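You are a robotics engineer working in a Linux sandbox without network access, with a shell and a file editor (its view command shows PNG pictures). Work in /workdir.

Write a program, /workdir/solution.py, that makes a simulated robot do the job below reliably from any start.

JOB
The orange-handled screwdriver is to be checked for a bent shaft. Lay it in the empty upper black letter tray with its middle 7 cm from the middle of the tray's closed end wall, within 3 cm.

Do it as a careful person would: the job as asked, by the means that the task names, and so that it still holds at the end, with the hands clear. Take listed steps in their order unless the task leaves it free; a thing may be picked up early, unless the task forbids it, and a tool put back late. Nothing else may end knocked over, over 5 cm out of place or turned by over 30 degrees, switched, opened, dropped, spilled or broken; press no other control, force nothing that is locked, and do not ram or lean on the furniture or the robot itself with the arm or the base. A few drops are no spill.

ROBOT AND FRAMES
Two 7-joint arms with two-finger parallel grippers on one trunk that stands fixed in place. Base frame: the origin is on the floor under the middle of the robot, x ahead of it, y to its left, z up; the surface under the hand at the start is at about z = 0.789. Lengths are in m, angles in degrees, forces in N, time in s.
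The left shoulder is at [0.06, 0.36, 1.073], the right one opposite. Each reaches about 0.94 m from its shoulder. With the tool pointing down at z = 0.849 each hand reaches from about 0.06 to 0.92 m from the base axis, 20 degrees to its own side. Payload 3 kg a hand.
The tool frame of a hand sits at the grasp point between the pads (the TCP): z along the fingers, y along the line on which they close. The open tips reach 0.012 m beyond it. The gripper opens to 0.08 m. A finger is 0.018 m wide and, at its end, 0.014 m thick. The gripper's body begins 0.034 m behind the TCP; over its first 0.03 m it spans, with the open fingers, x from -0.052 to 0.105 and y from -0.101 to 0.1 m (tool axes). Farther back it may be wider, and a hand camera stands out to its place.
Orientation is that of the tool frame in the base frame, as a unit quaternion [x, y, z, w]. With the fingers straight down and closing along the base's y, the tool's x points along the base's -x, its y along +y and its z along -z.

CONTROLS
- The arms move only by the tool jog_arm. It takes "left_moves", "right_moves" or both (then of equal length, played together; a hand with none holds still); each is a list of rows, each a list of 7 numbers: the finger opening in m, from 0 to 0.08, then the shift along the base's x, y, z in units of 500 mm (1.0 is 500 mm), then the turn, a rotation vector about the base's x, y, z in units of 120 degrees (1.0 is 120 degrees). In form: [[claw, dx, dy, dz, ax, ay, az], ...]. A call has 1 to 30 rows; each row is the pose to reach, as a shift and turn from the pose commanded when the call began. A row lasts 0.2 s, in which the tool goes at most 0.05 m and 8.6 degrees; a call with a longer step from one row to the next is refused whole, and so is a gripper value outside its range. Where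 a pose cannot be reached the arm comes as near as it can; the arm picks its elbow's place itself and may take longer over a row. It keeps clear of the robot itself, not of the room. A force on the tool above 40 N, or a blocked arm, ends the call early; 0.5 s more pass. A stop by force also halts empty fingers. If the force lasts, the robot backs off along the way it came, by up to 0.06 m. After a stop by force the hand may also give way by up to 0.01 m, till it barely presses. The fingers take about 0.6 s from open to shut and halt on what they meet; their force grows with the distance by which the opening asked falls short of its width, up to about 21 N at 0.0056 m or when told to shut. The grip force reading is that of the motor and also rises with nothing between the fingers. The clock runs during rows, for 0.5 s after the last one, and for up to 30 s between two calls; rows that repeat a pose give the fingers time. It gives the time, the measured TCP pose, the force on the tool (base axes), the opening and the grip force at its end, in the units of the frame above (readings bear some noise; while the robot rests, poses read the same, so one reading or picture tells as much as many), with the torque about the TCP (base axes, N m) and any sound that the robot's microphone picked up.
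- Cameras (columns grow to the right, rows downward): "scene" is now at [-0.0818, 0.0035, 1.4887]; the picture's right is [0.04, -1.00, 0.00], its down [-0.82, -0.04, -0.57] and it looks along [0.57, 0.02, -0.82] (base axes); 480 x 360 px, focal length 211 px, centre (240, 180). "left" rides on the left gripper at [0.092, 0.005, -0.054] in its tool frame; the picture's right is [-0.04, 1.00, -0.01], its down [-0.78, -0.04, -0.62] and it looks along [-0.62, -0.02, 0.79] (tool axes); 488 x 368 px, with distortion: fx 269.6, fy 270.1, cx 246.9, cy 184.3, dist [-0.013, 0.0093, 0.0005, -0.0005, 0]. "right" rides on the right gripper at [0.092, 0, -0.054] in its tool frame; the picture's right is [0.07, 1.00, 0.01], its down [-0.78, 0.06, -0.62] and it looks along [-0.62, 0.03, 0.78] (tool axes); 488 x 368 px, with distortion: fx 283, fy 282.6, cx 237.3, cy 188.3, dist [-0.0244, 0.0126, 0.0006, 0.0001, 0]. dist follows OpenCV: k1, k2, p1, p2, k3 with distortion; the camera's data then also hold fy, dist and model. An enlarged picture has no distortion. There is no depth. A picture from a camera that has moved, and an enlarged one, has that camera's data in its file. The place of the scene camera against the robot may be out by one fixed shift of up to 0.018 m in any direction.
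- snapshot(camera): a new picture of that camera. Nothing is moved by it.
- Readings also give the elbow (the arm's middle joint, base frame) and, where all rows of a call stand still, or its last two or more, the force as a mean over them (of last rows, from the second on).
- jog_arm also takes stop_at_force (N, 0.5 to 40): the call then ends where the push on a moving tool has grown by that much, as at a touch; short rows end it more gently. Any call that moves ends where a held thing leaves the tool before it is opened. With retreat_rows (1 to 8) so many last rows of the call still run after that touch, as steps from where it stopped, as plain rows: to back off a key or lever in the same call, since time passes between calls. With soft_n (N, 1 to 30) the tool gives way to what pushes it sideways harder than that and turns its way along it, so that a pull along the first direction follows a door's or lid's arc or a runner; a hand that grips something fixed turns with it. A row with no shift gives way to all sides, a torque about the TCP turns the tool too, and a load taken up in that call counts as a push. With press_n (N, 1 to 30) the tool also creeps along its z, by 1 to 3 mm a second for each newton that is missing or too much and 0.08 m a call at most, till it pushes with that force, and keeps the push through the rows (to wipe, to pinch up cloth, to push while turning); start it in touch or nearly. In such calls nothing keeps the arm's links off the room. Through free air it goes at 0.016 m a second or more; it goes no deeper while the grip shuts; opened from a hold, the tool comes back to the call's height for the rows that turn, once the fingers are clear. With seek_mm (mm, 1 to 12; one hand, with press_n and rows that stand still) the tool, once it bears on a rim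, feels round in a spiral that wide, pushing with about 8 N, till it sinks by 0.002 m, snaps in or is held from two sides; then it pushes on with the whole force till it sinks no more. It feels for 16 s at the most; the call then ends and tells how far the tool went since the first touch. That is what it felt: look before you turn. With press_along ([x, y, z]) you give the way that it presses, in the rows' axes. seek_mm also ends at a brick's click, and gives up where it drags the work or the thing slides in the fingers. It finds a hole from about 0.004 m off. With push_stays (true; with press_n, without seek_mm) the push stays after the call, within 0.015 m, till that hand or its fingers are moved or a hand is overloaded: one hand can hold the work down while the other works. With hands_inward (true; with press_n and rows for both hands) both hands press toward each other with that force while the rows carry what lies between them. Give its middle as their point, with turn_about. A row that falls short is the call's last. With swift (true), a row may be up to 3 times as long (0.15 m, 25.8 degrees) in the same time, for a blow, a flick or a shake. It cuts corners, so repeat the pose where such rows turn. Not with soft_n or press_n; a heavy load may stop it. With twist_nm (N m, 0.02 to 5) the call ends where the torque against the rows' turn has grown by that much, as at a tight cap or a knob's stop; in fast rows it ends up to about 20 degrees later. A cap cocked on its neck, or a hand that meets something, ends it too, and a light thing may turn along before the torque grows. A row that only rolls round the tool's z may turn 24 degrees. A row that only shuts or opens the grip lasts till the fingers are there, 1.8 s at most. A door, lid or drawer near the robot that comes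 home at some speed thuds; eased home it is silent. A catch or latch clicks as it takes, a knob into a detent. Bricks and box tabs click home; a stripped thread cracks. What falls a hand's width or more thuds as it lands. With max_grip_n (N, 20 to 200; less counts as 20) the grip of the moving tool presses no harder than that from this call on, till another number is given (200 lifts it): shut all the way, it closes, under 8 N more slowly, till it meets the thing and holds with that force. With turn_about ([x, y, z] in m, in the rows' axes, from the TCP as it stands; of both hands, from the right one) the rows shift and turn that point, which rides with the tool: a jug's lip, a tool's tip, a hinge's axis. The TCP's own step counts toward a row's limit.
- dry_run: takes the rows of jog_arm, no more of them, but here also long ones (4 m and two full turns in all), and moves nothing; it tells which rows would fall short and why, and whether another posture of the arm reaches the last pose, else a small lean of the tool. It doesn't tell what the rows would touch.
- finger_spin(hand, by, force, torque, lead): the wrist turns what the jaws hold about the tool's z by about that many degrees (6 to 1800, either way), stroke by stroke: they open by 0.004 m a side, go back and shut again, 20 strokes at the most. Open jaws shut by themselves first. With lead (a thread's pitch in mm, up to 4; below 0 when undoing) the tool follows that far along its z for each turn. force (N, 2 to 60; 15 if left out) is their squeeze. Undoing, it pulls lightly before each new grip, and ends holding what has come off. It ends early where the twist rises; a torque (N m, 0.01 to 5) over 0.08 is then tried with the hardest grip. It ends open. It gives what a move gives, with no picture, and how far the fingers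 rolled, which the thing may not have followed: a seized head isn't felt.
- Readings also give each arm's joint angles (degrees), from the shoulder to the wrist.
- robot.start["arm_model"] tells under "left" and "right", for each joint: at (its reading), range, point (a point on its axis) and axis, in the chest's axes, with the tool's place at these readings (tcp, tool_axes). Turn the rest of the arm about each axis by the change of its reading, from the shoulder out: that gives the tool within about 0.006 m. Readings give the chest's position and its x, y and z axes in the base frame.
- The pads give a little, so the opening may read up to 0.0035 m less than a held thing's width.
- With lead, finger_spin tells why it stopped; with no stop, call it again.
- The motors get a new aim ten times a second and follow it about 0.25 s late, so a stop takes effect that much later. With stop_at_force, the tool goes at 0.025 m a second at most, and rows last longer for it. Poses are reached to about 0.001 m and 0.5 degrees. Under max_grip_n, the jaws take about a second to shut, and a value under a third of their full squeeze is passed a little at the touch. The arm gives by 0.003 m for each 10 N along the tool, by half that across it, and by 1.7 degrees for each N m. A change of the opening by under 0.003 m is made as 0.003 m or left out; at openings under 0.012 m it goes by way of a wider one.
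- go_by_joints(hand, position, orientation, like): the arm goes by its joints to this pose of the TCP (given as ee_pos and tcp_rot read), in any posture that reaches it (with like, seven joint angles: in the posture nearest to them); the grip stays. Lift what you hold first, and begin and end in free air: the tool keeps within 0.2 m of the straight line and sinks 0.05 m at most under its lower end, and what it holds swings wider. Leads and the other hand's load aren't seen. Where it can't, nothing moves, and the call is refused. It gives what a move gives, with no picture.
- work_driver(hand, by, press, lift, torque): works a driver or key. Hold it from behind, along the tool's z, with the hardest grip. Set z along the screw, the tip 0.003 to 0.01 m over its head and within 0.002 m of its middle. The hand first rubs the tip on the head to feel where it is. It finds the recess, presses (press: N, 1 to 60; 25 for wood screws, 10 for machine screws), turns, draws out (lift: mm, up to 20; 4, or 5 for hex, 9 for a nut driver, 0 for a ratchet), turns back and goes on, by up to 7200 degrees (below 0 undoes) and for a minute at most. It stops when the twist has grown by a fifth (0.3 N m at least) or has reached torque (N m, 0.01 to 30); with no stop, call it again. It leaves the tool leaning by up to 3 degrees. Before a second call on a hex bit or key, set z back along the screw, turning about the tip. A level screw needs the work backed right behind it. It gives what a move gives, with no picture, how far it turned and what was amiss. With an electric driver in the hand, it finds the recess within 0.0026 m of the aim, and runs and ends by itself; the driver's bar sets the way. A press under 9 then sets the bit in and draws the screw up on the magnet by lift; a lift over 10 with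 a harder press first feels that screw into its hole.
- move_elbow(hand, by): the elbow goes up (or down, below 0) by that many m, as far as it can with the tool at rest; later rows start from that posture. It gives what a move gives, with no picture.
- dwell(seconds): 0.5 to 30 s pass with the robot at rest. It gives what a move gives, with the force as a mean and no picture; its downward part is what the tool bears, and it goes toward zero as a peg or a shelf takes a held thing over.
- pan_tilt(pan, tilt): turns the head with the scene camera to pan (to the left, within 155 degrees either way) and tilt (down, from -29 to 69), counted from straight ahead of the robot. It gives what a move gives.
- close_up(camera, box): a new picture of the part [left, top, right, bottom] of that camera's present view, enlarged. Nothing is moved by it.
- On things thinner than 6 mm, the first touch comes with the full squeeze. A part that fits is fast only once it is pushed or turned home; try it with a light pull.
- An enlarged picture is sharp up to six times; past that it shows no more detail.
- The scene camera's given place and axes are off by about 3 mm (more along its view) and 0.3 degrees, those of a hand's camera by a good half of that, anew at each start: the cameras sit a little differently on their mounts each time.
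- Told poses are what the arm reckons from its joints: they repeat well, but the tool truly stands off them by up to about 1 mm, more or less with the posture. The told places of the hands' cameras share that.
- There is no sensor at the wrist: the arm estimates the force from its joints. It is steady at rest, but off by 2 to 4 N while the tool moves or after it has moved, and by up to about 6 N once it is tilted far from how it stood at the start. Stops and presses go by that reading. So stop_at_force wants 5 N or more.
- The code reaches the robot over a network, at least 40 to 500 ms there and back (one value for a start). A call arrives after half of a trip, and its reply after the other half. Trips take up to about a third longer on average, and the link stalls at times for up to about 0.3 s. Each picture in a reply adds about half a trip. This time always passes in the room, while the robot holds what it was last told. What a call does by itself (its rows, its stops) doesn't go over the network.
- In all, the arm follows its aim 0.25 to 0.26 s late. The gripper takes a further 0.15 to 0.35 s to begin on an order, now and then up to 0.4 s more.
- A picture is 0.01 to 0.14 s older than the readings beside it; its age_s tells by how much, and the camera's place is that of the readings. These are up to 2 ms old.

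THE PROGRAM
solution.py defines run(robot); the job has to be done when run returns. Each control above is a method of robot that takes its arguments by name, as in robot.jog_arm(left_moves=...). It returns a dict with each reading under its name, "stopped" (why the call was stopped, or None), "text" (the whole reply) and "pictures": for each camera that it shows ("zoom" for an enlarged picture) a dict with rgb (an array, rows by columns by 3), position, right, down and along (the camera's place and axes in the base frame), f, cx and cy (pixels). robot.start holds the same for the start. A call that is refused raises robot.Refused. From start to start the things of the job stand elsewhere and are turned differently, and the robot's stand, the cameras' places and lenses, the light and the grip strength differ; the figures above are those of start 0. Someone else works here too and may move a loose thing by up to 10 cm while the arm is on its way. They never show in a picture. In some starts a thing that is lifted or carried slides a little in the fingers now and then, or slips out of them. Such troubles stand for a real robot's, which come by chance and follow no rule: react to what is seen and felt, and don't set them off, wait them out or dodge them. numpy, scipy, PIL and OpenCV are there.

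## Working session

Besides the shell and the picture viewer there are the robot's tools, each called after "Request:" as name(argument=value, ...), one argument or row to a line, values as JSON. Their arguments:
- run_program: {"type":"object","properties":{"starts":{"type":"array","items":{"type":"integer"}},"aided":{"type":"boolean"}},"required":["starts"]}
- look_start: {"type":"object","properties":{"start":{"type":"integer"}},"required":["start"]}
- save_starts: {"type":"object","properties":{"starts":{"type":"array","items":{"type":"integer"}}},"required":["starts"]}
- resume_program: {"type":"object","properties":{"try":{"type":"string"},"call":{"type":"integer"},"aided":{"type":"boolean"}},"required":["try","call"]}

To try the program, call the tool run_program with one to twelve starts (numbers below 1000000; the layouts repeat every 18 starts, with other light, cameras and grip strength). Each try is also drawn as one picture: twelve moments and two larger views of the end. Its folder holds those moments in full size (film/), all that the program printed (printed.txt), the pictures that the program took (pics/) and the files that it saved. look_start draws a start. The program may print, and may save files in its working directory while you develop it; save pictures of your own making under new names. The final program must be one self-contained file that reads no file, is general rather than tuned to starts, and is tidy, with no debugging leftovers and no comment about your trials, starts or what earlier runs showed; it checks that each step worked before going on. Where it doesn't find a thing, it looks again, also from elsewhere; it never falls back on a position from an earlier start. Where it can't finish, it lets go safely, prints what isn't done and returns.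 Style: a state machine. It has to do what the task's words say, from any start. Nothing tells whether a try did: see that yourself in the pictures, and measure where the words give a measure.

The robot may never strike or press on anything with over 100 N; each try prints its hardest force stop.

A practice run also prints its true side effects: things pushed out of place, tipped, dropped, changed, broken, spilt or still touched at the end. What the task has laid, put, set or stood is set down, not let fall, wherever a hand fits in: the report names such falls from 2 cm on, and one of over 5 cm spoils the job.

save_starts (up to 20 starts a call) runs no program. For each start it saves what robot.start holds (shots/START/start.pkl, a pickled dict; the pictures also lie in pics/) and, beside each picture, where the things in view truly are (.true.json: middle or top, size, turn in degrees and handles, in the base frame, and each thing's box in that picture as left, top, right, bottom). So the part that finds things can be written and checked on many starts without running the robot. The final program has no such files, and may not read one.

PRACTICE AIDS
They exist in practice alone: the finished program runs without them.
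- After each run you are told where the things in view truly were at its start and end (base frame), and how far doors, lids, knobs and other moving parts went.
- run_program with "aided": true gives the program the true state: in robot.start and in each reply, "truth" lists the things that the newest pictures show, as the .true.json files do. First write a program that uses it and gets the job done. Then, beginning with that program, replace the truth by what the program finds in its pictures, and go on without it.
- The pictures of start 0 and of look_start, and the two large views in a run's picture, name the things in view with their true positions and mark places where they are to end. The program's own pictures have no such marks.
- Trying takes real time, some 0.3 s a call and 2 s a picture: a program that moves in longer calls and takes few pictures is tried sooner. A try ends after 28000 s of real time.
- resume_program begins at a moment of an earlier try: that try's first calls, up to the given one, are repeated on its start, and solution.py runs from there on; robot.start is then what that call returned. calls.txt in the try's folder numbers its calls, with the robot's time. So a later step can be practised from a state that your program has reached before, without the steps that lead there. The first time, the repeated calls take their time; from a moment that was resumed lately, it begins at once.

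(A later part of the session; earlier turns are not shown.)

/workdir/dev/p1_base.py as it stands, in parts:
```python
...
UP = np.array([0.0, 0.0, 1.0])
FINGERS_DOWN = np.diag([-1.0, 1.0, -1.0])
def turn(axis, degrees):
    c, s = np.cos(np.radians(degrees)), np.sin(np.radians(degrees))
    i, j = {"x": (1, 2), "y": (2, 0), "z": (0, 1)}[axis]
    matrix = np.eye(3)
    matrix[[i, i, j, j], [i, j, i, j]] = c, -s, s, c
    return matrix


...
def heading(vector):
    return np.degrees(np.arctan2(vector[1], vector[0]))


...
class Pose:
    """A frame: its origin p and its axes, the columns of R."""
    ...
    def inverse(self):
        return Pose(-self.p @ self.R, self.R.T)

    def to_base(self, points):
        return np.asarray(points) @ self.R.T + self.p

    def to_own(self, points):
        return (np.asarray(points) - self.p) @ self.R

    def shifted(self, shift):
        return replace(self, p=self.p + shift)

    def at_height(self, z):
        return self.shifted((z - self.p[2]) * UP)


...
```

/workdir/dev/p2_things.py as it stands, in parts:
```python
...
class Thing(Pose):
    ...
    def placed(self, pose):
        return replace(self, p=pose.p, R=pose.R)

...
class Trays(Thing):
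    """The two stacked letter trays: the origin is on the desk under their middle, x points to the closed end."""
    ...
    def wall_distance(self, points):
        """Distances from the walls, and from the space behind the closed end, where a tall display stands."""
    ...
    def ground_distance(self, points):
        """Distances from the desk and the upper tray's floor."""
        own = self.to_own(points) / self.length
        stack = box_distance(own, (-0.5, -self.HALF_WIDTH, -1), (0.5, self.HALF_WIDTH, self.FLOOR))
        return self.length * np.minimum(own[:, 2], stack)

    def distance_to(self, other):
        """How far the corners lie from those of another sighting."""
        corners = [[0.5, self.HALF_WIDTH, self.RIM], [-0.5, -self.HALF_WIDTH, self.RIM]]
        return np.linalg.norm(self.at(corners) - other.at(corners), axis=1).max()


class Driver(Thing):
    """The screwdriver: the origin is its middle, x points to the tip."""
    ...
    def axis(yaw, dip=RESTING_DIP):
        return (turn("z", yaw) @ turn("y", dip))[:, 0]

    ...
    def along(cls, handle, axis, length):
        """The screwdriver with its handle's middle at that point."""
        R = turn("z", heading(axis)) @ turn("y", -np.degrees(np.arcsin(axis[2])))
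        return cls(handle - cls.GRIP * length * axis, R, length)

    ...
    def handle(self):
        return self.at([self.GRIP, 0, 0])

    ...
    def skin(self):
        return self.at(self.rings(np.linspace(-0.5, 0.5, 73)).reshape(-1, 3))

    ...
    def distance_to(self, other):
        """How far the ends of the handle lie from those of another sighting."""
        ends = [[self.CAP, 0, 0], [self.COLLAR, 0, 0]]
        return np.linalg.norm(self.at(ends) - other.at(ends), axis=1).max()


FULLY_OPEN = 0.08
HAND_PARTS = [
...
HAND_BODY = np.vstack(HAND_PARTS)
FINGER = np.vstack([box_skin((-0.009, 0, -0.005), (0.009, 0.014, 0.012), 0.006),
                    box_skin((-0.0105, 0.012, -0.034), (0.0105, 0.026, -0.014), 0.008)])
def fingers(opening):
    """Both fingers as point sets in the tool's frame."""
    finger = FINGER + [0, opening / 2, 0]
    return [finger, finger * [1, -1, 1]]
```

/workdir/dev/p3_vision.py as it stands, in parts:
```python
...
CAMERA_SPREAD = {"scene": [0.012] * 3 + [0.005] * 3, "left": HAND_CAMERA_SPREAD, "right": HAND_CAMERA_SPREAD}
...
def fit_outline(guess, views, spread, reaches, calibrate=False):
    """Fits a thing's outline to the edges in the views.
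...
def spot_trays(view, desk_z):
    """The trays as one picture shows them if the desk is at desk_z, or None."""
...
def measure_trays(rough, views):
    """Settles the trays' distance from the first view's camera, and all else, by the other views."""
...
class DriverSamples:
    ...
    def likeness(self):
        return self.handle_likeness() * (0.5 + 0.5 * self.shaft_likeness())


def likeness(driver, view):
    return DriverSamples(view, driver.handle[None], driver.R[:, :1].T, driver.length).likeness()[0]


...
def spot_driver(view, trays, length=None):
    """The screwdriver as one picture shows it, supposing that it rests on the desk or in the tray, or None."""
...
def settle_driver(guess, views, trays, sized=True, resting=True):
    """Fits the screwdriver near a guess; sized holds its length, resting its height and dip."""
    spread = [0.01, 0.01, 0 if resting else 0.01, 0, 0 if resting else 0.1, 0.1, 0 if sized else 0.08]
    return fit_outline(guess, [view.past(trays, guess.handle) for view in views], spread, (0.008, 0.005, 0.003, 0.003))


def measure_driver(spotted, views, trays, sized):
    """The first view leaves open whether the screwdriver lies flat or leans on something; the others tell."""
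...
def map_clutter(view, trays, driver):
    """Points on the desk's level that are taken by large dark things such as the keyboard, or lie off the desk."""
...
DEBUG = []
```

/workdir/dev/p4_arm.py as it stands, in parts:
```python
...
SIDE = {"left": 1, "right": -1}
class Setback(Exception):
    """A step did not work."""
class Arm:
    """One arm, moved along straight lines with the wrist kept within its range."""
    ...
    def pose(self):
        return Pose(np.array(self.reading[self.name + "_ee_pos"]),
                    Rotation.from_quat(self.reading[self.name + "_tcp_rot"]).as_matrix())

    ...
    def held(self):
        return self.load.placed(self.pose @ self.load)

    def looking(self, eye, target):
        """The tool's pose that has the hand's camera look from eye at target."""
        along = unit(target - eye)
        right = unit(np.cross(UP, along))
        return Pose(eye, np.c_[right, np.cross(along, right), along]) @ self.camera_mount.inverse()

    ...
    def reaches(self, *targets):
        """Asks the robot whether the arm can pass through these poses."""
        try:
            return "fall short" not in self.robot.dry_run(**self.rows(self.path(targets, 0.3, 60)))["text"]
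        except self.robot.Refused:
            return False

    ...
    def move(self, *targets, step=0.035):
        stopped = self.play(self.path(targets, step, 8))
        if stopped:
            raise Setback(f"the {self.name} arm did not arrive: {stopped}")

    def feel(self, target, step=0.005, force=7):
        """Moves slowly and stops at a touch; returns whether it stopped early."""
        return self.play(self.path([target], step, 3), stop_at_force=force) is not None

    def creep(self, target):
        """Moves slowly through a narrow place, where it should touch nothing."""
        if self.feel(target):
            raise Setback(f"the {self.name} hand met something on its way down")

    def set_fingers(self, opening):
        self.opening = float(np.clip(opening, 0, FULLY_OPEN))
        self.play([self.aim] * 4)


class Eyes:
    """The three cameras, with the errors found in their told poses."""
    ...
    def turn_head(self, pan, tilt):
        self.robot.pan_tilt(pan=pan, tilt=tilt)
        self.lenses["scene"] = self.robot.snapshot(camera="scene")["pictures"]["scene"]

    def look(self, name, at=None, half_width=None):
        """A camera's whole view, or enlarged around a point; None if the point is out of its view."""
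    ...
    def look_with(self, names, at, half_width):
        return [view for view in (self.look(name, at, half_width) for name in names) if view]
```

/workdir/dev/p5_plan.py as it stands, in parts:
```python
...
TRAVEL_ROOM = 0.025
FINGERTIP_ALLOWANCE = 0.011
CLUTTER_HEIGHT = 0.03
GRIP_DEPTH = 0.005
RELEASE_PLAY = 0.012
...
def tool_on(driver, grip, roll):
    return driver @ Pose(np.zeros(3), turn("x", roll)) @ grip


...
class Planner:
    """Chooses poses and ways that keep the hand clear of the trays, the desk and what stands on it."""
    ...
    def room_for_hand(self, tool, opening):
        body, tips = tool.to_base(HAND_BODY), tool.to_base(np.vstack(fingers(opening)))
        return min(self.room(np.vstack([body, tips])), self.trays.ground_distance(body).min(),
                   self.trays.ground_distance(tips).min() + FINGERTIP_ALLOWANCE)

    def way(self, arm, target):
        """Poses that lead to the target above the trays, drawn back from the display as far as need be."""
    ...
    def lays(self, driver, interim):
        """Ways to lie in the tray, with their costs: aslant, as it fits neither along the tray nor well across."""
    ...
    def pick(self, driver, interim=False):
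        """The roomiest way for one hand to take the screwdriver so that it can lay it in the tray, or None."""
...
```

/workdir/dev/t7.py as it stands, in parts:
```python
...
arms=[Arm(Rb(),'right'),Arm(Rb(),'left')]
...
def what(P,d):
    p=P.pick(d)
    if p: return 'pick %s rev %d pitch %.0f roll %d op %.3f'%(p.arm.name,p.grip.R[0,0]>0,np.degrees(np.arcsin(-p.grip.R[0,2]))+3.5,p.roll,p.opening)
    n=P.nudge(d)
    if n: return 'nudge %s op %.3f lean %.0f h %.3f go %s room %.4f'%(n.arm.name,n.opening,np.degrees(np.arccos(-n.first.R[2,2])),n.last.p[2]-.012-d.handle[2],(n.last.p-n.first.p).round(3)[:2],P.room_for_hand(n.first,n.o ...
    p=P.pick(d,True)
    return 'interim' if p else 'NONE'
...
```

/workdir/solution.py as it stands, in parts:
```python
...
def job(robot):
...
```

```bash
cd /workdir/dev && python3 - <<'EOF'
s=open('p5_plan.py').read()
s=s.replace('FINGERTIP_ALLOWANCE = 0.011\n','')
s=s.replace('''        body, tips = tool.to_base(HAND_BODY), tool.to_base(np.vstack(fingers(opening)))
''','''        """The hand's least distance from all round it; the fingertips may just reach the ground."""
        body, tips = tool.to_base(HAND_BODY), tool.to_base(np.vstack(fingers(opening)))
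''')
s=s.replace('self.trays.ground_distance(tips).min() + FINGERTIP_ALLOWANCE)','LEAST_ROOM + 0.002 + 2 * self.trays.ground_distance(tips).min())')
open('p5_plan.py','w').write(s)
EOF
cat > p6_job.py <<'EOF'


# ---------------------------------------------------------------- the job

MOST_STEPS = 90
WELL_LAID = 0.018
DESK_SEARCH_Z = 0.76
LOOKOUTS = {"left": (-0.2, 0.33, 0.4), "right": (-0.22, -0.42, 0.42)}


class Job:
    """The state machine: each state is a method that does one step, checks it and returns the next state."""

    def __init__(self, robot):
        self.arms = [Arm(robot, "right"), Arm(robot, "left")]
        self.eyes = Eyes(robot, self.arms)
        self.trays = self.driver = self.clutter = None
        self.plan = self.lay = None
        self.desk_felt = False
        self.interim = False  # the present grip only serves to lay it where it can be taken better
        self.set_down_by_hand = False
        self.trouble = "it took too many steps"

    def run(self):
        state = self.survey
        for _ in range(MOST_STEPS):
            LOG(state.__name__, self)
            try:
                state = state()
            except Setback as setback:
                print(f"{state.__name__}: {setback}")
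                state = self.recover
            if state is None:
                return
        self.give_up()

    @property
    def planner(self):
        return Planner(self.arms, self.trays, self.clutter)

    @property
    def carrier(self):
        return next((arm for arm in self.arms if arm.load), None)

    @property
    def miss(self):
        return np.linalg.norm((self.driver.p - self.trays.goal)[:2])

    def travel(self, arm, target):
        arm.move(*self.planner.way(arm, target), step=0.025 if arm.load else 0.035)

    def take_lookouts(self):
        """Brings both hands well clear, to where their cameras face the trays."""
        for arm in self.arms:
            target = arm.looking(self.trays.to_base(LOOKOUTS[arm.name]), self.trays.p + 0.06 * UP)
            if np.linalg.norm(target.p - arm.aim.p) > 0.03:
                self.travel(arm, target)

    def trays_in_place(self, view):
        fit = fit_outline(self.trays, [view], [0.02, 0.02, 0, 0, 0, 0.1, 0], (0.02, 0.01, 0.005))
        LOG('  trays %s %.2f %.4f' % (view.name, fit.share, fit.thing.distance_to(self.trays)))
        return fit.share > 0.6 and fit.thing.distance_to(self.trays) < 0.008

    def survey(self):
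        """Finds the trays with the head, then measures them with all three cameras."""
        if self.trays:
            self.take_lookouts()
        else:
            for arm in self.arms:
                arm.move(Pose(np.array([0.4, 0.4 * SIDE[arm.name], max(arm.aim.p[2], 1.15)]), FINGERS_DOWN))
        desk_z = self.trays.desk_z if self.desk_felt else DESK_SEARCH_Z
        for pan in (0, 20, -20, 40, -40):
            self.eyes.turn_head(pan, 46)
            self.eyes.errors = {}
            overview = self.eyes.look("scene", turn("z", pan) @ [0.65, 0, desk_z], 0.5)
            rough = spot_trays(overview, desk_z)
            if not rough:
                continue
            self.trays = rough
            self.take_lookouts()
            views = [overview] + [self.eyes.look(arm.name) for arm in self.arms]
            fit = measure_trays(rough, views)
            LOG('  share %.2f' % fit.share)
            if fit.share > 0.7:
                self.trays = fit.thing
                LOG('  before touch', self)
                level = self.trays.at_height(desk_z if self.desk_felt else self.feel_desk_z())
                self.trays, _, self.eyes.errors = fit_outline(level, views, [0.03, 0.03, 0, 0, 0, 0.1, 0.06],
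                                                              (0.015, 0.008, 0.005), calibrate=True)
                return self.carry if self.carrier else self.find
        self.trouble = "the letter trays were not found"
        return self.give_up

    def feel_desk_z(self):
        """Touches the upper tray's floor lightly, as heights are felt better than they are seen."""
        arm, trays = self.arms[0], self.trays
        touch = Pose(trays.to_base([-0.015, 0.027, 0]), trays.R @ turn("z", 90) @ FINGERS_DOWN)
        touch = touch.at_height(trays.floor_z + FINGERTIP)
        self.travel(arm, touch.at_height(trays.rim_z + 0.04))
        arm.creep(touch.shifted(0.018 * UP))
        if not arm.feel(touch.shifted(-0.02 * UP), step=0.0015, force=6):
            raise Setback("the tray's floor is not where it was seen")
        self.desk_felt = True
        return trays.desk_z + arm.pose.p[2] - touch.p[2]

    def searching_views(self):
        """Views of the desk round the trays, nearest places first: from the head, then from the hands."""
        places = self.trays.to_base([(x, y, 0.02) for x in (0, 0.22) for y in (-0.28, 0, 0.28, -0.56)])
        if self.driver:
            places = [self.driver.p, *sorted(places, key=lambda place: np.linalg.norm(place - self.driver.p))]
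        for place in places:
            yield self.eyes.look("scene", place, 0.24)
        for x, y in itertools.product((0, 0.15), (-0.24, 0, 0.24)):
            arm = self.arms[y > 0]
            target = arm.looking(self.trays.to_base([x - 0.1, y, 0.42]), self.trays.to_base([x, y, 0]))
            if arm.reaches(target):
                self.travel(arm, target)
                yield self.eyes.look(arm.name)
                self.take_lookouts()

    def find(self):
        """Finds the screwdriver and tells whether the job is done."""
        self.take_lookouts()
        overview = self.eyes.look("scene", self.trays.to_base([0.03, -0.12, 0]), 0.5)
        if not self.trays_in_place(overview):
            return self.survey
        length = self.driver and self.driver.length
        for view in filter(None, self.searching_views()):
            spotted = spot_driver(view, self.trays, length)
            if not spotted:
                continue
            others = self.eyes.look_with([name for name in CAMERA_SPREAD if name != view.name], spotted.p, 0.2)
            fit = measure_driver(spotted, [view, *others], self.trays, sized=bool(length))
            LOG('  driver share %.2f' % fit.share)
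            if fit.share > 0.6:
                self.driver = fit.thing
                self.clutter = map_clutter(overview, self.trays, self.driver)
                flat = (abs(self.driver.handle[2] - self.driver.radius - self.trays.floor_z) < 0.008
                        and abs(self.driver.dip - Driver.RESTING_DIP) < 6)
                return self.finish if flat and self.set_down_by_hand and self.miss < WELL_LAID else self.choose
        self.trouble = "the screwdriver was not found"
        return self.give_up

    def choose(self):
        """Plans to take the screwdriver to its place or, failing that, to where it can be taken better."""
        for planner in (self.planner, replace(self.planner, clutter=None)):
            for self.interim in (False, True):
                self.plan = planner.pick(self.driver, self.interim)
                if self.plan:
                    return self.grasp
                self.plan = None if self.interim else planner.nudge(self.driver)
                if self.plan:
                    return self.nudge
        self.trouble = "no hand can get at the screwdriver"
        return self.give_up

    def look_again(self, arm):
        """Corrects the screwdriver's pose by the hand's camera; returns whether the plan still holds."""
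        view, before = self.eyes.look(arm.name), self.driver
        fit = settle_driver(before, [view], self.trays)
        LOG('  again %.2f like %.2f d %.4f' % (fit.share, likeness(fit.thing, view), fit.thing.distance_to(before)))
        seen = fit.thing if fit.share > 0.75 else spot_driver(view, self.trays, before.length)
        if not seen:
            raise Setback("the screwdriver is no longer where it was")
        self.driver = seen
        LOG('  seen', self)
        return seen.distance_to(before) < 0.006

    def nudge(self):
        arm, arm.opening, first, last = self.plan
        above = first.shifted(-0.05 * first.R[:, 2])
        self.travel(arm, above.at_height(self.trays.travel_z))
        arm.creep(above)
        arm.creep(first)
        arm.feel(last, step=0.004, force=10)
        arm.move(arm.aim.shifted(0.03 * UP), step=0.01)
        self.driver = self.driver.shifted((last.p - first.p) * [1, 1, 0])
        return self.find

    def grasp(self):
        arm, arm.opening, grip, roll = self.plan
        self.travel(arm, tool_on(self.driver, grip, roll).at_height(max(self.trays.travel_z, self.driver.p[2] + 0.08)))
        if not self.look_again(arm):
            return self.choose
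        arm.creep(tool_on(self.driver, grip, roll).shifted(0.04 * UP))
        if not self.look_again(arm):
            raise Setback("the screwdriver has moved")
        tool = tool_on(self.driver, grip, roll)
        arm.creep(tool.shifted(-0.025 * tool.R[:, 2]))
        if arm.feel(tool, step=0.004) and np.linalg.norm(arm.pose.p - tool.p) > 0.004:
            raise Setback("the fingers met something before they were round the handle")
        arm.set_fingers(0)
        LOG('  width %.4f of %.4f' % (arm.width, self.driver.thickness))
        if not 0.7 < arm.width / self.driver.thickness < 1.25:
            arm.set_fingers(self.plan.opening)
            raise Setback("the fingers did not close on the handle")
        arm.load = self.driver.placed(grip.inverse())
        self.set_down_by_hand = False
        self.eyes.look(arm.name)
        return self.carry

    def check_hold(self, arm):
        if arm.width < 0.5 * arm.load.thickness:
            raise Setback("the screwdriver has slipped out")
        self.eyes.look(arm.name)

    def carry(self):
        arm = self.carrier
        arm.move(arm.aim.at_height(max(arm.aim.p[2], self.trays.travel_z)), step=0.02)
        self.check_hold(arm)
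        placing = self.planner.placing(arm, arm.load.inverse(), self.planner.lays(arm.load, self.interim))
        self.lay = placing[1]
        self.travel(arm, self.lay.at_height(self.trays.travel_z))
        self.check_hold(arm)
        other = self.arms[arm is self.arms[0]]
        return self.set_down if self.trays_in_place(self.eyes.look(other.name)) else self.survey

    def set_down(self):
        arm = self.carrier
        arm.creep(self.lay.shifted(0.008 * UP))
        self.check_hold(arm)
        if not arm.feel(self.lay.shifted(-0.008 * UP), step=0.001, force=6):
            raise Setback("the screwdriver did not meet the tray's floor")
        LOG('  dz %.4f' % (arm.pose.p[2] - self.lay.p[2]))
        self.let_go(arm)
        self.set_down_by_hand = True
        return self.find

    def let_go(self, arm):
        self.driver = Driver.along(arm.held.handle, arm.held.R[:, 0], arm.load.length)
        arm.load = None
        arm.set_fingers(self.driver.thickness + RELEASE_PLAY)
        arm.move(arm.aim.shifted(-0.03 * arm.aim.R[:, 2]), step=0.01)

    def recover(self):
        arm = self.carrier
        if arm and arm.width < 0.5 * arm.load.thickness:
            self.driver = arm.held
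            arm.load = None
        if not self.desk_felt:
            return self.survey
        return self.carry if self.carrier else self.find

    def finish(self):
        print(f"Done: the screwdriver lies in the upper tray, {100 * self.miss:.1f} cm from the place asked for.")

    def give_up(self):
        print(f"Not done: {self.trouble}.")


def run(robot):
    Job(robot).run()
EOF
cat > spy.py <<'EOF'

import builtins, pickle, traceback
_log = open('log.txt', 'w')
def print(*a, **k):
    builtins.print(*a, **k, file=_log, flush=True)
class Spy:
    def __init__(s, r):
        s.r = r; s.start = r.start; s.Refused = r.Refused; s.T = {}; s.pics = []; s.tag = ''; s.last = r.start; s.prev={}; s.job=None; s.note(r.start, 'start')
    def note(s, rep, n):
        if 'clock' in rep: s.last = rep
        for t in rep.get('truth', []):
            s.T[t['name']] = t
            if t['name'] in ('cross screwdriver','upper letter tray','keyboard'):
                k = (t['centre'], t['yaw'], t['tilt'])
                if s.prev.get(t['name']) != k:
                    L=s.last; tool=Pose(np.array(L['right_ee_pos']), Rotation.from_quat(L['right_tcp_rot']).as_matrix())
                    print('    T', L['clock'], n, t['name'][:11], *k, *( [(tool.to_own([t['centre'],t['handles'][0]])*1000).round().astype(int).tolist(), L['right_grip_width']] if 'handles' in t else []))
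                s.prev[t['name']] = k
        if rep.get('stopped'): print('    STOP', rep['clock'], rep['stopped'][:150], rep.get('right_force'), rep['right_grip_width'])
        for l in rep['text'].split('\n'):
            if 'sound' in l or 'hear' in l or 'thud' in l: print('    SND', l)
    def __getattr__(s, n):
        def f(**k):
            rep = getattr(s.r, n)(**k); s.note(rep, n)
            for c in rep['pictures'].values():
                j=s.job; flat=lambda t: t and (t.p,t.R,t.length)
                s.pics.append(dict(c, tag=s.tag, camera=k.get('camera'), truth=dict(s.T), state=(flat(j.trays),flat(j.driver),dict(j.eyes.errors),flat(j.arms[0].load)), reading={a: b for a, b in s.last.items() if a not in ('pictures', 'truth', 'text','arm_model')}))
            return rep
        return f
def LOG(tag, job=None):
    line = tag
    if job:
        if not tag.startswith(' '): SPY.tag = tag
        SPY.job = job; line += ' t=%.0f p=%d' % (SPY.last['clock'], len(SPY.pics))
        a, b = SPY.T.get('cross screwdriver'), SPY.T.get('upper letter tray')
        if b and job.trays and tag in ('find', '  before touch'):
            line += ' trayerr %s %.1f L%.0f' % (((job.trays.p - [*b['centre'][:2], b['foot_top_z'][0] - b['size'][2]]) * 1000).round(1), heading(job.trays.R[:, 0]) - b['yaw'], 1000 * (job.trays.length - b['size'][0]))
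        if a and job.driver and tag in ('choose', 'finish', '  seen'):
            line += ' drverr %s %.1f L%.0f dip %.0f' % (((job.driver.p - a['centre']) * 1000).round(1), (heading(job.driver.R[:, 0]) - heading(np.array(a['centre'])-a['handles'][0]) + 180) % 360 - 180, 1000 * (job.driver.length - a['size'][0]), job.driver.dip)
        if job.driver and tag in ('choose', 'finish', 'give_up'): line += ' at %s yaw %.0f' % (job.trays.to_own(job.driver.handle).round(3), heading(job.driver.R[:, 0]))
        p = job.plan
        if tag == 'grasp': line += ' %s rev %d pitch %.0f roll %d op %.3f interim %d' % (p.arm.name, p.grip.R[0,0]>0, np.degrees(np.arcsin(-p.grip.R[0,2]))+3.5, p.roll, p.opening, job.interim)
        if tag == 'nudge': line += ' %s op %.3f lean %.0f go %s' % (p.arm.name, p.opening, np.degrees(np.arccos(-p.first.R[2,2])), (p.last.p-p.first.p).round(3))
    print(line)
def run(robot):
    global SPY
    SPY = Spy(robot)
    try: Job(SPY).run()
    except Exception: print(traceback.format_exc()); builtins.print('CRASH')
    finally: pickle.dump(SPY.pics, open('pics.pkl', 'wb'))
EOF
sed -i 's/^FULLY_OPEN = 0.08/FULLY_OPEN = 0.08\nFINGERTIP = 0.012/; s/(0.009, 0.014, 0.012), 0.006)/(0.009, 0.014, FINGERTIP), 0.006)/' p2_things.py
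cat > build.sh <<'EOF'
#!/bin/bash
cd /workdir/dev
cat p1_base.py p2_things.py p3_vision.py p4_arm.py p5_plan.py p6_job.py > all.py
if [ "$1" = final ]; then grep -v -E '^\s*(LOG\(|DEBUG)' all.py > ../solution.py; else cat all.py spy.py > ../solution.py; fi
python3 -m py_compile ../solution.py; wc -l ../solution.py
EOF
chmod +x build.sh; ./build.sh; python3 t7.py | head -18
```

```text
1213 ../solution.py
0 pick right rev 0 pitch 5 roll 8 op 0.060 1.8
1 nudge right op 0.080 lean 18 h -0.008 go [ 0.018 -0.081] room 0.0032 1.4
2 pick right rev 0 pitch 5 roll 0 op 0.062 0.6
3 nudge right op 0.059 lean 25 h -0.007 go [-0.002 -0.068] room 0.0100 1.4
4 pick right rev 1 pitch 0 roll 0 op 0.057 1.2
5 pick right rev 0 pitch 5 roll 0 op 0.056 1.3
6 nudge right op 0.058 lean 0 h -0.007 go [-0.001 -0.041] room 0.0143 1.0
7 pick right rev 1 pitch 0 roll -8 op 0.059 0.9
8 pick right rev 0 pitch 5 roll 0 op 0.061 0.7
9 pick right rev 0 pitch 5 roll 0 op 0.058 0.8
10 pick right rev 0 pitch 5 roll 0 op 0.059 0.8
11 pick right rev 0 pitch 5 roll 0 op 0.044 0.9
12 nudge right op 0.053 lean 0 h -0.007 go [ 0.001 -0.036] room 0.0181 1.2
13 pick right rev 0 pitch 5 roll 0 op 0.062 0.8
14 pick right rev 0 pitch 5 roll 0 op 0.062 0.4
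15 nudge right op 0.060 lean 18 h -0.008 go [-0.007 -0.062] room 0.0095 1.1
16 pick right rev 1 pitch -5 roll 0 op 0.060 0.2
17 pick right rev 0 pitch 0 roll 8 op 0.057 0.4
```

Request:
run_program(
  starts=[0,1,17],
  aided=true,
)

```text
start 0: the program ran to its end; ended at 88 s after 54 calls; force stops 0; side effects: none; picture: runs/007_start0/film.png
truly, at the start (base frame, m): cross screwdriver middle [0.549, -0.144, 0.805], turned -9.0 degrees; upper letter tray inside top [0.626, 0.104, 0.854], turned 4.0 degrees; upper letter tray middle [0.626, 0.104, 0.882], turned 4.0 degrees; lower letter tray middle [0.626, 0.104, 0.82], turned 4.0 degrees; order form middle [0.626, 0.104, 0.792], its own corners [[0.787, 0.005, 0.792], [0.773, 0.222, 0.793], [0.466, 0.203, 0.793], [0.479, -0.014, 0.792]], 100% lying open; keyboard middle [0.655, -0.518, 0.802], turned -88.0 degrees; HDMI cable box middle [0.917, 0.15, 0.924], turned 64.0 degrees; prepaid card middle [0.881, -0.086, 0.789], turned -127.0 degrees; HDMI cable box middle [0.944, 0.137, 0.924], turned 64.0 degrees
truly, at the end (base frame, m): cross screwdriver middle [0.712, 0.107, 0.87], turned -51.0 degrees; upper letter tray inside top [0.626, 0.104, 0.854], turned 4.0 degrees; upper letter tray middle [0.626, 0.104, 0.882], turned 4.0 degrees

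start 1: the program ran to its end; ended at 158 s after 90 calls; force stops 0; side effects: none; picture: runs/007_start1/film.png
truly, at the start (base frame, m): cross screwdriver middle [0.516, 0.021, 0.797], turned 12.0 degrees; upper letter tray inside top [0.576, 0.191, 0.846], turned 5.0 degrees; upper letter tray middle [0.576, 0.191, 0.874], turned 5.0 degrees; lower letter tray middle [0.576, 0.191, 0.812], turned 5.0 degrees; order form middle [0.576, 0.191, 0.784], its own corners [[0.737, 0.094, 0.784], [0.72, 0.311, 0.784], [0.414, 0.287, 0.784], [0.431, 0.07, 0.784]], 100% lying open; keyboard middle [0.614, -0.429, 0.794], turned -87.0 degrees; HDMI cable box middle [0.831, 0.229, 0.915], turned 95.0 degrees; HDMI cable box middle [0.861, 0.232, 0.915], turned 95.0 degrees; prepaid card middle [0.809, 0.049, 0.781], turned 48.0 degrees; cable display middle [0.9, 0.233, 0.936], turned 95.0 degrees; HDMI cable box middle [0.891, 0.235, 0.915], turned 95.0 degrees; payment leaflet middle [0.9, -0.24, 0.781], its own corners [[1.076, -0.307, 0.781], [1.022, -0.097, 0.781], [0.724, -0.174, 0.781], [0.779, -0.384, 0.781]], 100% lying open
truly, at the end (base frame, m): cross screwdriver middle [0.663, 0.199, 0.862], turned 62.0 degrees; upper letter tray inside top [0.576, 0.191, 0.846], turned 5.0 degrees; upper letter tray middle [0.576, 0.191, 0.874], turned 5.0 degrees; lower letter tray middle [0.576, 0.191, 0.812], turned 5.0 degrees; order form middle [0.576, 0.191, 0.784], its own corners [[0.737, 0.094, 0.784], [0.72, 0.311, 0.784], [0.414, 0.287, 0.784], [0.431, 0.07, 0.784]], 100% lying open

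start 17: the program ran to its end; ended at 104 s after 85 calls; force stops 0; side effects: none; picture: runs/007_start17/film.png
truly, at the start (base frame, m): cross screwdriver middle [0.846, -0.071, 0.764], turned -6.0 degrees; upper letter tray inside top [0.629, 0.146, 0.811], turned 7.0 degrees; upper letter tray middle [0.629, 0.146, 0.837], turned 7.0 degrees; lower letter tray middle [0.629, 0.146, 0.778], turned 7.0 degrees; order form middle [0.629, 0.146, 0.753], its own corners [[0.785, 0.061, 0.752], [0.761, 0.264, 0.753], [0.474, 0.232, 0.753], [0.497, 0.028, 0.752]], 100% lying open; HDMI cable box middle [0.878, 0.181, 0.876], turned 82.0 degrees; HDMI cable box middle [0.906, 0.176, 0.876], turned 82.0 degrees; HDMI cable box middle [0.934, 0.172, 0.876], turned 82.0 degrees; keyboard middle [0.669, -0.409, 0.762], turned -96.0 degrees; cable display middle [0.942, 0.169, 0.896], turned 82.0 degrees; HDMI cable box middle [0.962, 0.168, 0.876], turned 82.0 degrees; HDMI cable box middle [0.99, 0.164, 0.876], turned 82.0 degrees
truly, at the end (base frame, m): cross screwdriver middle [0.714, 0.156, 0.825], turned 72.0 degrees; upper letter tray inside top [0.629, 0.146, 0.811], turned 7.0 degrees; upper letter tray middle [0.629, 0.146, 0.837], turned 7.0 degrees
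```

```bash
cd /workdir && for s in 0 1 17; do echo == $s; cat runs/007_start$s/log.txt | cut -c1-200; done
```

```text
== 0
    T 0.0 start cross screw [0.549, -0.144, 0.805] -9.0 0 [[-7, 78, 229], [51, 87, 230]] 0.0801
    T 0.0 start upper lette [0.626, 0.104, 0.882] 4.0 0
    T 0.0 start keyboard [0.655, -0.518, 0.802] -88.0 0
survey t=0 p=0
  share 0.97
  before touch t=11 p=4 trayerr [-1.2 -0.1  0.5] -0.3 L2
    STOP 23.9 stopped in row 16 (right hand): the force on the tool changed by as much as was asked; the commanded pose now lies on the row's line, as far along as  [-2.0, 3.7, 0.9] 0.0801
find t=24 p=4 trayerr [-0.9 -0.  -0.5] -0.3 L3
  trays scene 1.00 0.0002
  driver share 0.94
choose t=29 p=8 drverr [-2.1 -2.4 -5.4] -0.5 L4 dip 3 at [-0.148 -0.232  0.015] yaw -9
grasp t=29 p=8 right rev 0 pitch 5 roll 8 op 0.047 interim 0
  again 0.98 like 0.48 d 0.0017
  seen t=36 p=9 drverr [-2.1 -0.7 -5.4] -0.2 L4 dip 3
    T 41.0 jog_arm cross screw [0.604, -0.224, 0.805] -17.0 0 [[-127, -75, 47], [-69, -68, 54]] 0.0471
  again 0.01 like 0.00 d 0.0036
grasp: the screwdriver is no longer where it was
recover t=43 p=10
find t=43 p=10 trayerr [-0.9 -0.  -0.5] -0.3 L3
  trays scene 1.00 0.0002
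  driver share 0.87
choose t=46 p=14 drverr [-1.1 -2.7 -5.3] -0.1 L4 dip 3 at [-0.096 -0.309  0.015] yaw -17
grasp t=46 p=14 right rev 0 pitch 10 roll 0 op 0.061 interim 0
  again 0.98 like 0.45 d 0.0027
  seen t=52 p=15 drverr [-1.1  0.  -5.3] 0.1 L4 dip 3
  again 0.88 like 0.62 d 0.0014
  seen t=59 p=16 drverr [-2.1 -0.9 -5.3] -0.1 L4 dip 3
    T 64.1 jog_arm cross screw [0.604, -0.225, 0.805] -16.0 4 [[-54, 1, -6], [3, 0, 5]] 0.0338
  width 0.0338 of 0.0345
carry t=64 p=17
    T 66.6 jog_arm cross screw [0.604, -0.225, 0.965] -16.0 4 [[-54, 1, -5], [3, 0, 4]] 0.0338
    T 70.8 jog_arm cross screw [0.714, 0.109, 0.967] -51.0 12 [[-54, 1, -6], [3, 0, 5]] 0.0338
    T 70.8 close_up cross screw [0.714, 0.109, 0.966] -51.0 12 [[-54, 1, -5], [3, 0, 5]] 0.0338
    T 70.8 close_up cross screw [0.713, 0.109, 0.966] -51.0 12 [[-53, 0, -5], [4, -1, 6]] 0.0338
  trays left 0.92 0.0006
set_down t=71 p=20
    T 75.3 jog_arm cross screw [0.714, 0.109, 0.881] -51.0 12 [[-54, 1, -6], [3, 0, 5]] 0.0338
    T 75.3 close_up cross screw [0.714, 0.109, 0.88] -51.0 12 [[-54, 1, -5], [3, 0, 5]] 0.0338
    T 79.1 jog_arm cross screw [0.714, 0.109, 0.87] -51.0 12 [[-54, 1, -5], [3, 0, 4]] 0.0338
    STOP 79.1 stopped in row 15 (right hand): the force on the tool changed by as much as was asked; the commanded pose now lies on the row's line, as far along as  [0.0, 2.8, 1.4] 0.0338
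  dz -0.0014
    T 80.7 jog_arm cross screw [0.712, 0.107, 0.87] -51.0 22 [[-54, -2, -6], [3, -3, 4]] 0.0468
find t=82 p=21 trayerr [-0.9 -0.  -0.5] -0.3 L3
  trays scene 1.00 0.0002
  driver share 0.89
finish t=86 p=25 drverr [ 0.   3.6 -4.2] 1.8 L4 dip 3 at [0.053 0.045 0.081] yaw -49
Done: the screwdriver lies in the upper tray, 0.5 cm from the place asked for.
== 1
    T 0.0 start cross screw [0.516, 0.021, 0.797] 12.0 0 [[50, 197, 260], [108, 184, 261]] 0.08
    T 0.0 start upper lette [0.576, 0.191, 0.874] 5.0 0
    T 0.0 start keyboard [0.614, -0.429, 0.794] -87.0 0
survey t=0 p=0
  share 0.97
  before touch t=12 p=4 trayerr [ 0.5 -1.1 -0.9] -0.3 L0
    STOP 24.0 stopped in row 16 (right hand): the force on the tool changed by as much as was asked; the commanded pose now lies on the row's line, as far along as  [0.1, -0.1, 0.2] 0.08
find t=24 p=4 trayerr [ 0.5 -1.1 -0.1] -0.3 L-0
  trays scene 1.00 0.0000
  driver share 0.85
choose t=28 p=8 drverr [-0.4 -3.3 -5. ] -1.0 L-1 dip 3 at [-0.13  -0.173  0.015] yaw 12
nudge t=28 p=8 right op 0.064 lean 30 go [ 0.006 -0.073 -0.003]
    T 44.0 jog_arm cross screw [0.518, 0.011, 0.796] 16.0 15 [[16, -48, 19], [26, 10, 13]] 0.0638
    STOP 44.0 stopped in row 6 (right hand): the force on the tool changed by as much as was asked; the commanded pose now lies on the row's line, as far along as t [0.3, 0.1, 2.8] 0.0638
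    T 45.4 jog_arm cross screw [0.518, 0.009, 0.797] 16.0 22 [[27, -48, 43], [38, 10, 40]] 0.064
find t=45 p=8 trayerr [ 0.5 -1.1 -0.1] -0.3 L-0
  trays scene 1.00 0.0002
  driver share 0.86
choose t=49 p=12 drverr [-0.6 -1.6 -4.7] 0.4 L-1 dip 3 at [-0.128 -0.188  0.015] yaw 16
nudge t=49 p=12 right op 0.064 lean 30 go [ 0.006 -0.076 -0.003]
    T 61.0 jog_arm cross screw [0.519, 0.008, 0.796] 16.0 22 [[22, -47, 9], [31, 11, 2]] 0.064
    STOP 61.0 stopped in row 9 (right hand): the force on the tool changed by as much as was asked; the commanded pose now lies on the row's line, as far along as t [0.0, 0.4, 1.8] 0.064
nudge: the right hand met something on its way down
recover t=61 p=12
find t=61 p=12 trayerr [ 0.5 -1.1 -0.1] -0.3 L-0
    T 64.4 jog_arm cross screw [0.518, 0.008, 0.797] 16.0 22 [[-54, -30, 421], [-18, 16, 412]] 0.064
  trays scene 1.00 0.0003
  driver share 0.87
choose t=64 p=16 drverr [ 0.  -1.7 -5. ] 0.7 L-1 dip 3 at [-0.127 -0.189  0.015] yaw 16
nudge t=64 p=16 right op 0.064 lean 30 go [ 0.005 -0.066 -0.003]
    T 77.4 jog_arm cross screw [0.518, 0.009, 0.797] 14.0 2 [[20, -46, -1], [28, 13, -4]] 0.064
    STOP 77.4 stopped in row 10 (right hand): the force on the tool changed by as much as was asked; the commanded pose now lies on the row's line, as far along as  [0.7, 1.4, 1.3] 0.064
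nudge: the right hand met something on its way down
recover t=77 p=16
find t=77 p=16 trayerr [ 0.5 -1.1 -0.1] -0.3 L-0
    T 80.7 jog_arm cross screw [0.518, 0.009, 0.797] 14.0 0 [[-54, -32, 421], [-20, 17, 413]] 0.064
  trays scene 1.00 0.0003
  driver share 0.84
choose t=81 p=20 drverr [-0.  -2.7 -4.8] -0.6 L-1 dip 3 at [-0.128 -0.186  0.015] yaw 13
nudge t=81 p=20 right op 0.064 lean 30 go [ 0.006 -0.073 -0.003]
    T 94.2 jog_arm cross screw [0.518, 0.009, 0.796] 14.0 1 [[21, -47, -3], [28, 11, -9]] 0.064
    STOP 94.2 stopped in row 10 (right hand): the force on the tool changed by as much as was asked; the commanded pose now lies on the row's line, as far along as  [0.2, 1.3, 0.4] 0.064
nudge: the right hand met something on its way down
recover t=94 p=20
find t=94 p=20 trayerr [ 0.5 -1.1 -0.1] -0.3 L-0
    T 97.7 jog_arm cross screw [0.518, 0.009, 0.797] 14.0 0 [[-55, -30, 422], [-21, 18, 414]] 0.064
  trays scene 1.00 0.0002
  driver share 0.82
choose t=98 p=24 drverr [-0.2 -2.7 -4.7] -0.5 L-1 dip 3 at [-0.128 -0.186  0.015] yaw 13
nudge t=98 p=24 right op 0.064 lean 30 go [ 0.006 -0.073 -0.003]
    T 111.0 jog_arm cross screw [0.518, 0.009, 0.797] 14.0 1 [[20, -47, -4], [29, 12, -8]] 0.064
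    T 115.3 jog_arm cross screw [0.528, -0.067, 0.797] 14.0 22 [[23, -51, 3], [32, 7, 4]] 0.064
    T 116.7 jog_arm cross screw [0.528, -0.067, 0.797] 15.0 22 [[22, -51, 33], [33, 7, 34]] 0.064
find t=117 p=24 trayerr [ 0.5 -1.1 -0.1] -0.3 L-0
  trays scene 1.00 0.0002
  driver share 0.78
choose t=120 p=28 drverr [-0.1 -1.4 -4.8] 1.0 L-1 dip 3 at [-0.124 -0.264  0.015] yaw 16
grasp t=120 p=28 right rev 0 pitch 5 roll 0 op 0.060 interim 0
  again 0.99 like 0.53 d 0.0011
  seen t=125 p=29 drverr [-1.1 -1.5 -4.7] 0.9 L-1 dip 3
  again 0.96 like 0.55 d 0.0005
  seen t=131 p=30 drverr [-1.3 -1.8 -4.7] 1.0 L-1 dip 3
    T 136.6 jog_arm cross screw [0.529, -0.067, 0.797] 17.0 21 [[-56, 2, -1], [3, 1, 5]] 0.0346
  width 0.0346 of 0.0343
carry t=137 p=31
    T 138.8 jog_arm cross screw [0.529, -0.067, 0.956] 17.0 21 [[-56, 1, 0], [3, 0, 5]] 0.0346
  trays left 0.89 0.0006
set_down t=142 p=34
    STOP 149.8 stopped in row 13 (right hand): the force on the tool changed by as much as was asked; the commanded pose now lies on the row's line, as far along as  [0.2, 0.8, 2.0] 0.0346
  dz -0.0007
find t=153 p=35 trayerr [ 0.5 -1.1 -0.1] -0.3 L-0
    T 156.4 jog_arm cross screw [0.663, 0.199, 0.862] 62.0 22 [[-298, -86, 428], [-241, -81, 411]] 0.0466
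  trays scene 1.00 0.0005
  driver share 0.88
finish t=156 p=39 drverr [ 0.3 -3.1 -4.5] 0.9 L-1 dip 3 at [ 0.058 -0.048  0.08 ] yaw 63
Done: the screwdriver lies in the upper tray, 0.4 cm from the place asked for.
== 17
    T 0.0 start cross screw [0.846, -0.071, 0.764] -6.0 0 [[-349, 148, 283], [-296, 153, 284]] 0.08
    T 0.0 start upper lette [0.629, 0.146, 0.837] 7.0 0
    T 0.0 start keyboard [0.669, -0.409, 0.762] -96.0 0
survey t=0 p=0
  share 0.97
  before touch t=14 p=4 trayerr [-0.3 -1.3 -1.2] -0.4 L0
    STOP 27.1 stopped in row 15 (right hand): the force on the tool changed by as much as was asked; the commanded pose now lies on the row's line, as far along as  [1.3, 0.8, 0.0] 0.08
find t=27 p=4 trayerr [-0.9 -1.4  0.8] -0.4 L-0
  trays scene 0.98 0.0113
survey t=31 p=5
  share 0.97
  before touch t=33 p=9 trayerr [-0.1 -1.4 -1.4] -0.4 L0
find t=33 p=9 trayerr [-0.8 -1.5  0.8] -0.4 L-0
  trays scene 0.99 0.0105
survey t=33 p=10
  share 0.98
  before touch t=37 p=14 trayerr [-0.1 -1.4 -1.3] -0.4 L0
find t=37 p=14 trayerr [-0.9 -1.5  0.8] -0.4 L-0
  trays scene 0.98 0.0095
survey t=37 p=15
  share 0.98
  before touch t=41 p=19 trayerr [ 0.1 -1.4 -1.7] -0.4 L0
find t=41 p=19 trayerr [-0.9 -1.5  0.8] -0.4 L-0
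  trays scene 0.98 0.0112
survey t=41 p=20
  share 0.97
  before touch t=45 p=24 trayerr [-0.1 -1.4 -1.4] -0.4 L0
find t=45 p=24 trayerr [-0.9 -1.5  0.8] -0.5 L-0
  trays scene 0.98 0.0102
survey t=45 p=25
  share 0.97
  before touch t=49 p=29 trayerr [-0.1 -1.4 -1.4] -0.4 L0
find t=49 p=29 trayerr [-0.9 -1.6  0.8] -0.5 L-0
  trays scene 0.98 0.0117
survey t=49 p=30
  share 0.98
  before touch t=53 p=34 trayerr [-0.1 -1.4 -1.4] -0.4 L0
find t=53 p=34 trayerr [-0.8 -1.5  0.8] -0.4 L-0
  trays scene 0.99 0.0111
survey t=53 p=35
  share 0.97
  before touch t=57 p=39 trayerr [-0.1 -1.4 -1.3] -0.5 L0
find t=57 p=39 trayerr [-0.7 -1.5  0.8] -0.5 L-0
  trays scene 0.98 0.0026
  driver share 0.89
choose t=57 p=43 drverr [-2.3 -1.3 -2.3] -0.2 L2 dip 3 at [ 0.14  -0.229  0.015] yaw -6
grasp t=57 p=43 right rev 0 pitch 0 roll 8 op 0.058 interim 0
  again 0.99 like 0.56 d 0.0030
  seen t=67 p=44 drverr [-3.5  1.4 -2.2] -0.0 L2 dip 3
  again 0.89 like 0.56 d 0.0011
  seen t=73 p=45 drverr [-4.5  0.9 -2.2] -0.5 L2 dip 3
  width 0.0316 of 0.0315
carry t=78 p=46
  trays left 0.88 0.0002
set_down t=87 p=49
    STOP 94.7 stopped in row 12 (right hand): the force on the tool changed by as much as was asked; the commanded pose now lies on the row's line, as far along as  [0.9, -0.3, -0.4] 0.0316
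  dz 0.0018
find t=98 p=50 trayerr [-0.7 -1.5  0.8] -0.5 L-0
    T 102.4 jog_arm cross screw [0.714, 0.156, 0.825] 72.0 0 [[-282, -90, 439], [-231, -90, 422]] 0.0438
  trays scene 0.98 0.0026
  driver share 0.91
finish t=102 p=54 drverr [-0.1 -2.7 -2. ] -0.8 L2 dip 3 at [ 0.065 -0.047  0.076] yaw 72
Done: the screwdriver lies in the upper tray, 0.5 cm from the place asked for.
```

```bash
cd /workdir && sed -n 14,60p runs/007_start1/calls.txt | cut -c1-150; ls runs/007_start1/film; cat > dev/t8.py <<'EOF'
exec(open('/workdir/dev/t7.py').read().split("if __name__")[0])
P=pickle.load(open('/workdir/runs/007_start1/pics.pkl','rb'))
for i in(8,12,16,20):
    st=P[i]['state']; tr=Trays(*st[0]); a=P[i-1]['truth']['cross screwdriver']
    L=a['size'][0]; ax=Driver.axis(a['yaw']); h=np.array(a['centre'])+ax*L*-.26+[0,-.0025,0]; h[2]=tr.desk_z+.015
    d=Driver.along(h,ax,L); pl=Planner(arms,tr); n=pl.nudge(d); t=n.first
    S=spatial.cKDTree(d.skin())
    print(i,what(pl,d),'tcp h',round(t.p[2]-tr.desk_z,4), (t.to_own(d.handle)*1000).round())
    for k,part in enumerate(HAND_PARTS+fingers(n.opening)):
        q=t.to_base(part); print('   ',k,'wall %.4f ground %.4f driver %.4f'%(tr.wall_distance(q).min(),tr.ground_distance(q).min(),S.query(q)[0].min()), 'on way %.4f'%min(S.query(q-s*t.R[:,2])[0].min() for s in np.arange(0,.05,.004)))
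EOF
python3 dev/t8.py
```

```text
14 28.0 s close_up
15 28.1 s close_up
16 30.5 s close_up
17 30.6 s close_up
18 35.2 s jog_arm
19 39.8 s jog_arm
20 42.3 s jog_arm
21 44.0 s jog_arm
22 45.4 s jog_arm
23 48.6 s jog_arm
24 48.6 s close_up
25 48.7 s close_up
26 49.3 s close_up
27 49.4 s close_up
28 53.0 s jog_arm
29 57.6 s jog_arm
30 58.8 s jog_arm
31 61.0 s jog_arm
32 64.4 s jog_arm
33 64.5 s close_up
34 64.6 s close_up
35 65.2 s close_up
36 65.3 s close_up
37 68.9 s jog_arm
38 73.5 s jog_arm
39 74.6 s jog_arm
40 77.4 s jog_arm
41 80.7 s jog_arm
42 80.8 s close_up
43 80.9 s close_up
44 81.6 s close_up
45 81.7 s close_up
46 85.6 s jog_arm
47 90.2 s jog_arm
48 91.3 s jog_arm
49 94.2 s jog_arm
50 97.7 s jog_arm
51 97.7 s close_up
52 97.8 s close_up
53 98.8 s close_up
54 98.9 s close_up
55 102.7 s jog_arm
56 107.2 s jog_arm
57 108.4 s jog_arm
58 111.0 s jog_arm
59 115.3 s jog_arm
60 116.7 s jog_arm
00_0s.png
01_5s.png
02_17s.png
03_30s.png
04_45s.png
05_59s.png
06_81s.png
07_98s.png
08_115s.png
09_130s.png
10_146s.png
11_158s.png
8 nudge right op 0.080 lean 18 h -0.008 go [ 0.017 -0.081] room 0.0030 tcp h 0.0212 [ 30. -49.  -3.]
    0 wall 0.0066 ground 0.0066 driver 0.0135 on way 0.0135
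    1 wall 0.0061 ground 0.0290 driver 0.0440 on way 0.0440
    2 wall 0.0030 ground 0.0086 driver 0.0529 on way 0.0529
    3 wall 0.0316 ground 0.0784 driver 0.0933 on way 0.0933
    4 wall 0.0267 ground 0.0805 driver 0.0937 on way 0.0937
    5 wall 0.1155 ground 0.0353 driver 0.0561 on way 0.0561
    6 wall 0.0614 ground 0.0070 driver 0.0419 on way 0.0419
    7 wall 0.0090 ground 0.0070 driver 0.0040 on way 0.0040
12 nudge right op 0.064 lean 30 h -0.008 go [ 0.006 -0.075] room 0.0093 tcp h 0.0219 [ 33.   8. -11.]
    0 wall 0.0330 ground 0.0330 driver 0.0085 on way 0.0085
    1 wall 0.0394 ground 0.0492 driver 0.0332 on way 0.0332
    2 wall 0.0093 ground 0.0212 driver 0.0537 on way 0.0537
    3 wall 0.0698 ground 0.0975 driver 0.0878 on way 0.0878
    4 wall 0.0574 ground 0.0945 driver 0.0821 on way 0.0821
    5 wall 0.1289 ground 0.0139 driver 0.0465 on way 0.0465
    6 wall 0.0195 ground 0.0070 driver 0.0103 on way 0.0100
    7 wall 0.0195 ground 0.0070 driver 0.0040 on way 0.0035
16 nudge right op 0.064 lean 30 h -0.008 go [ 0.005 -0.066] room 0.0103 tcp h 0.0219 [ 33.   8. -11.]
    0 wall 0.0340 ground 0.0340 driver 0.0085 on way 0.0085
    1 wall 0.0404 ground 0.0500 driver 0.0332 on way 0.0332
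    2 wall 0.0103 ground 0.0216 driver 0.0537 on way 0.0537
    3 wall 0.0708 ground 0.0982 driver 0.0878 on way 0.0878
    4 wall 0.0584 ground 0.0951 driver 0.0821 on way 0.0821
    5 wall 0.1299 ground 0.0139 driver 0.0465 on way 0.0465
    6 wall 0.0205 ground 0.0070 driver 0.0103 on way 0.0100
    7 wall 0.0205 ground 0.0070 driver 0.0040 on way 0.0035
20 nudge right op 0.064 lean 30 h -0.008 go [ 0.006 -0.074] room 0.0091 tcp h 0.0219 [ 31.   8. -10.]
    0 wall 0.0328 ground 0.0328 driver 0.0081 on way 0.0081
    1 wall 0.0393 ground 0.0491 driver 0.0345 on way 0.0345
    2 wall 0.0091 ground 0.0211 driver 0.0526 on way 0.0526
    3 wall 0.0697 ground 0.0974 driver 0.0887 on way 0.0887
    4 wall 0.0573 ground 0.0944 driver 0.0839 on way 0.0839
    5 wall 0.1288 ground 0.0139 driver 0.0488 on way 0.0488
    6 wall 0.0194 ground 0.0070 driver 0.0079 on way 0.0078
    7 wall 0.0194 ground 0.0070 driver 0.0040 on way 0.0035
```

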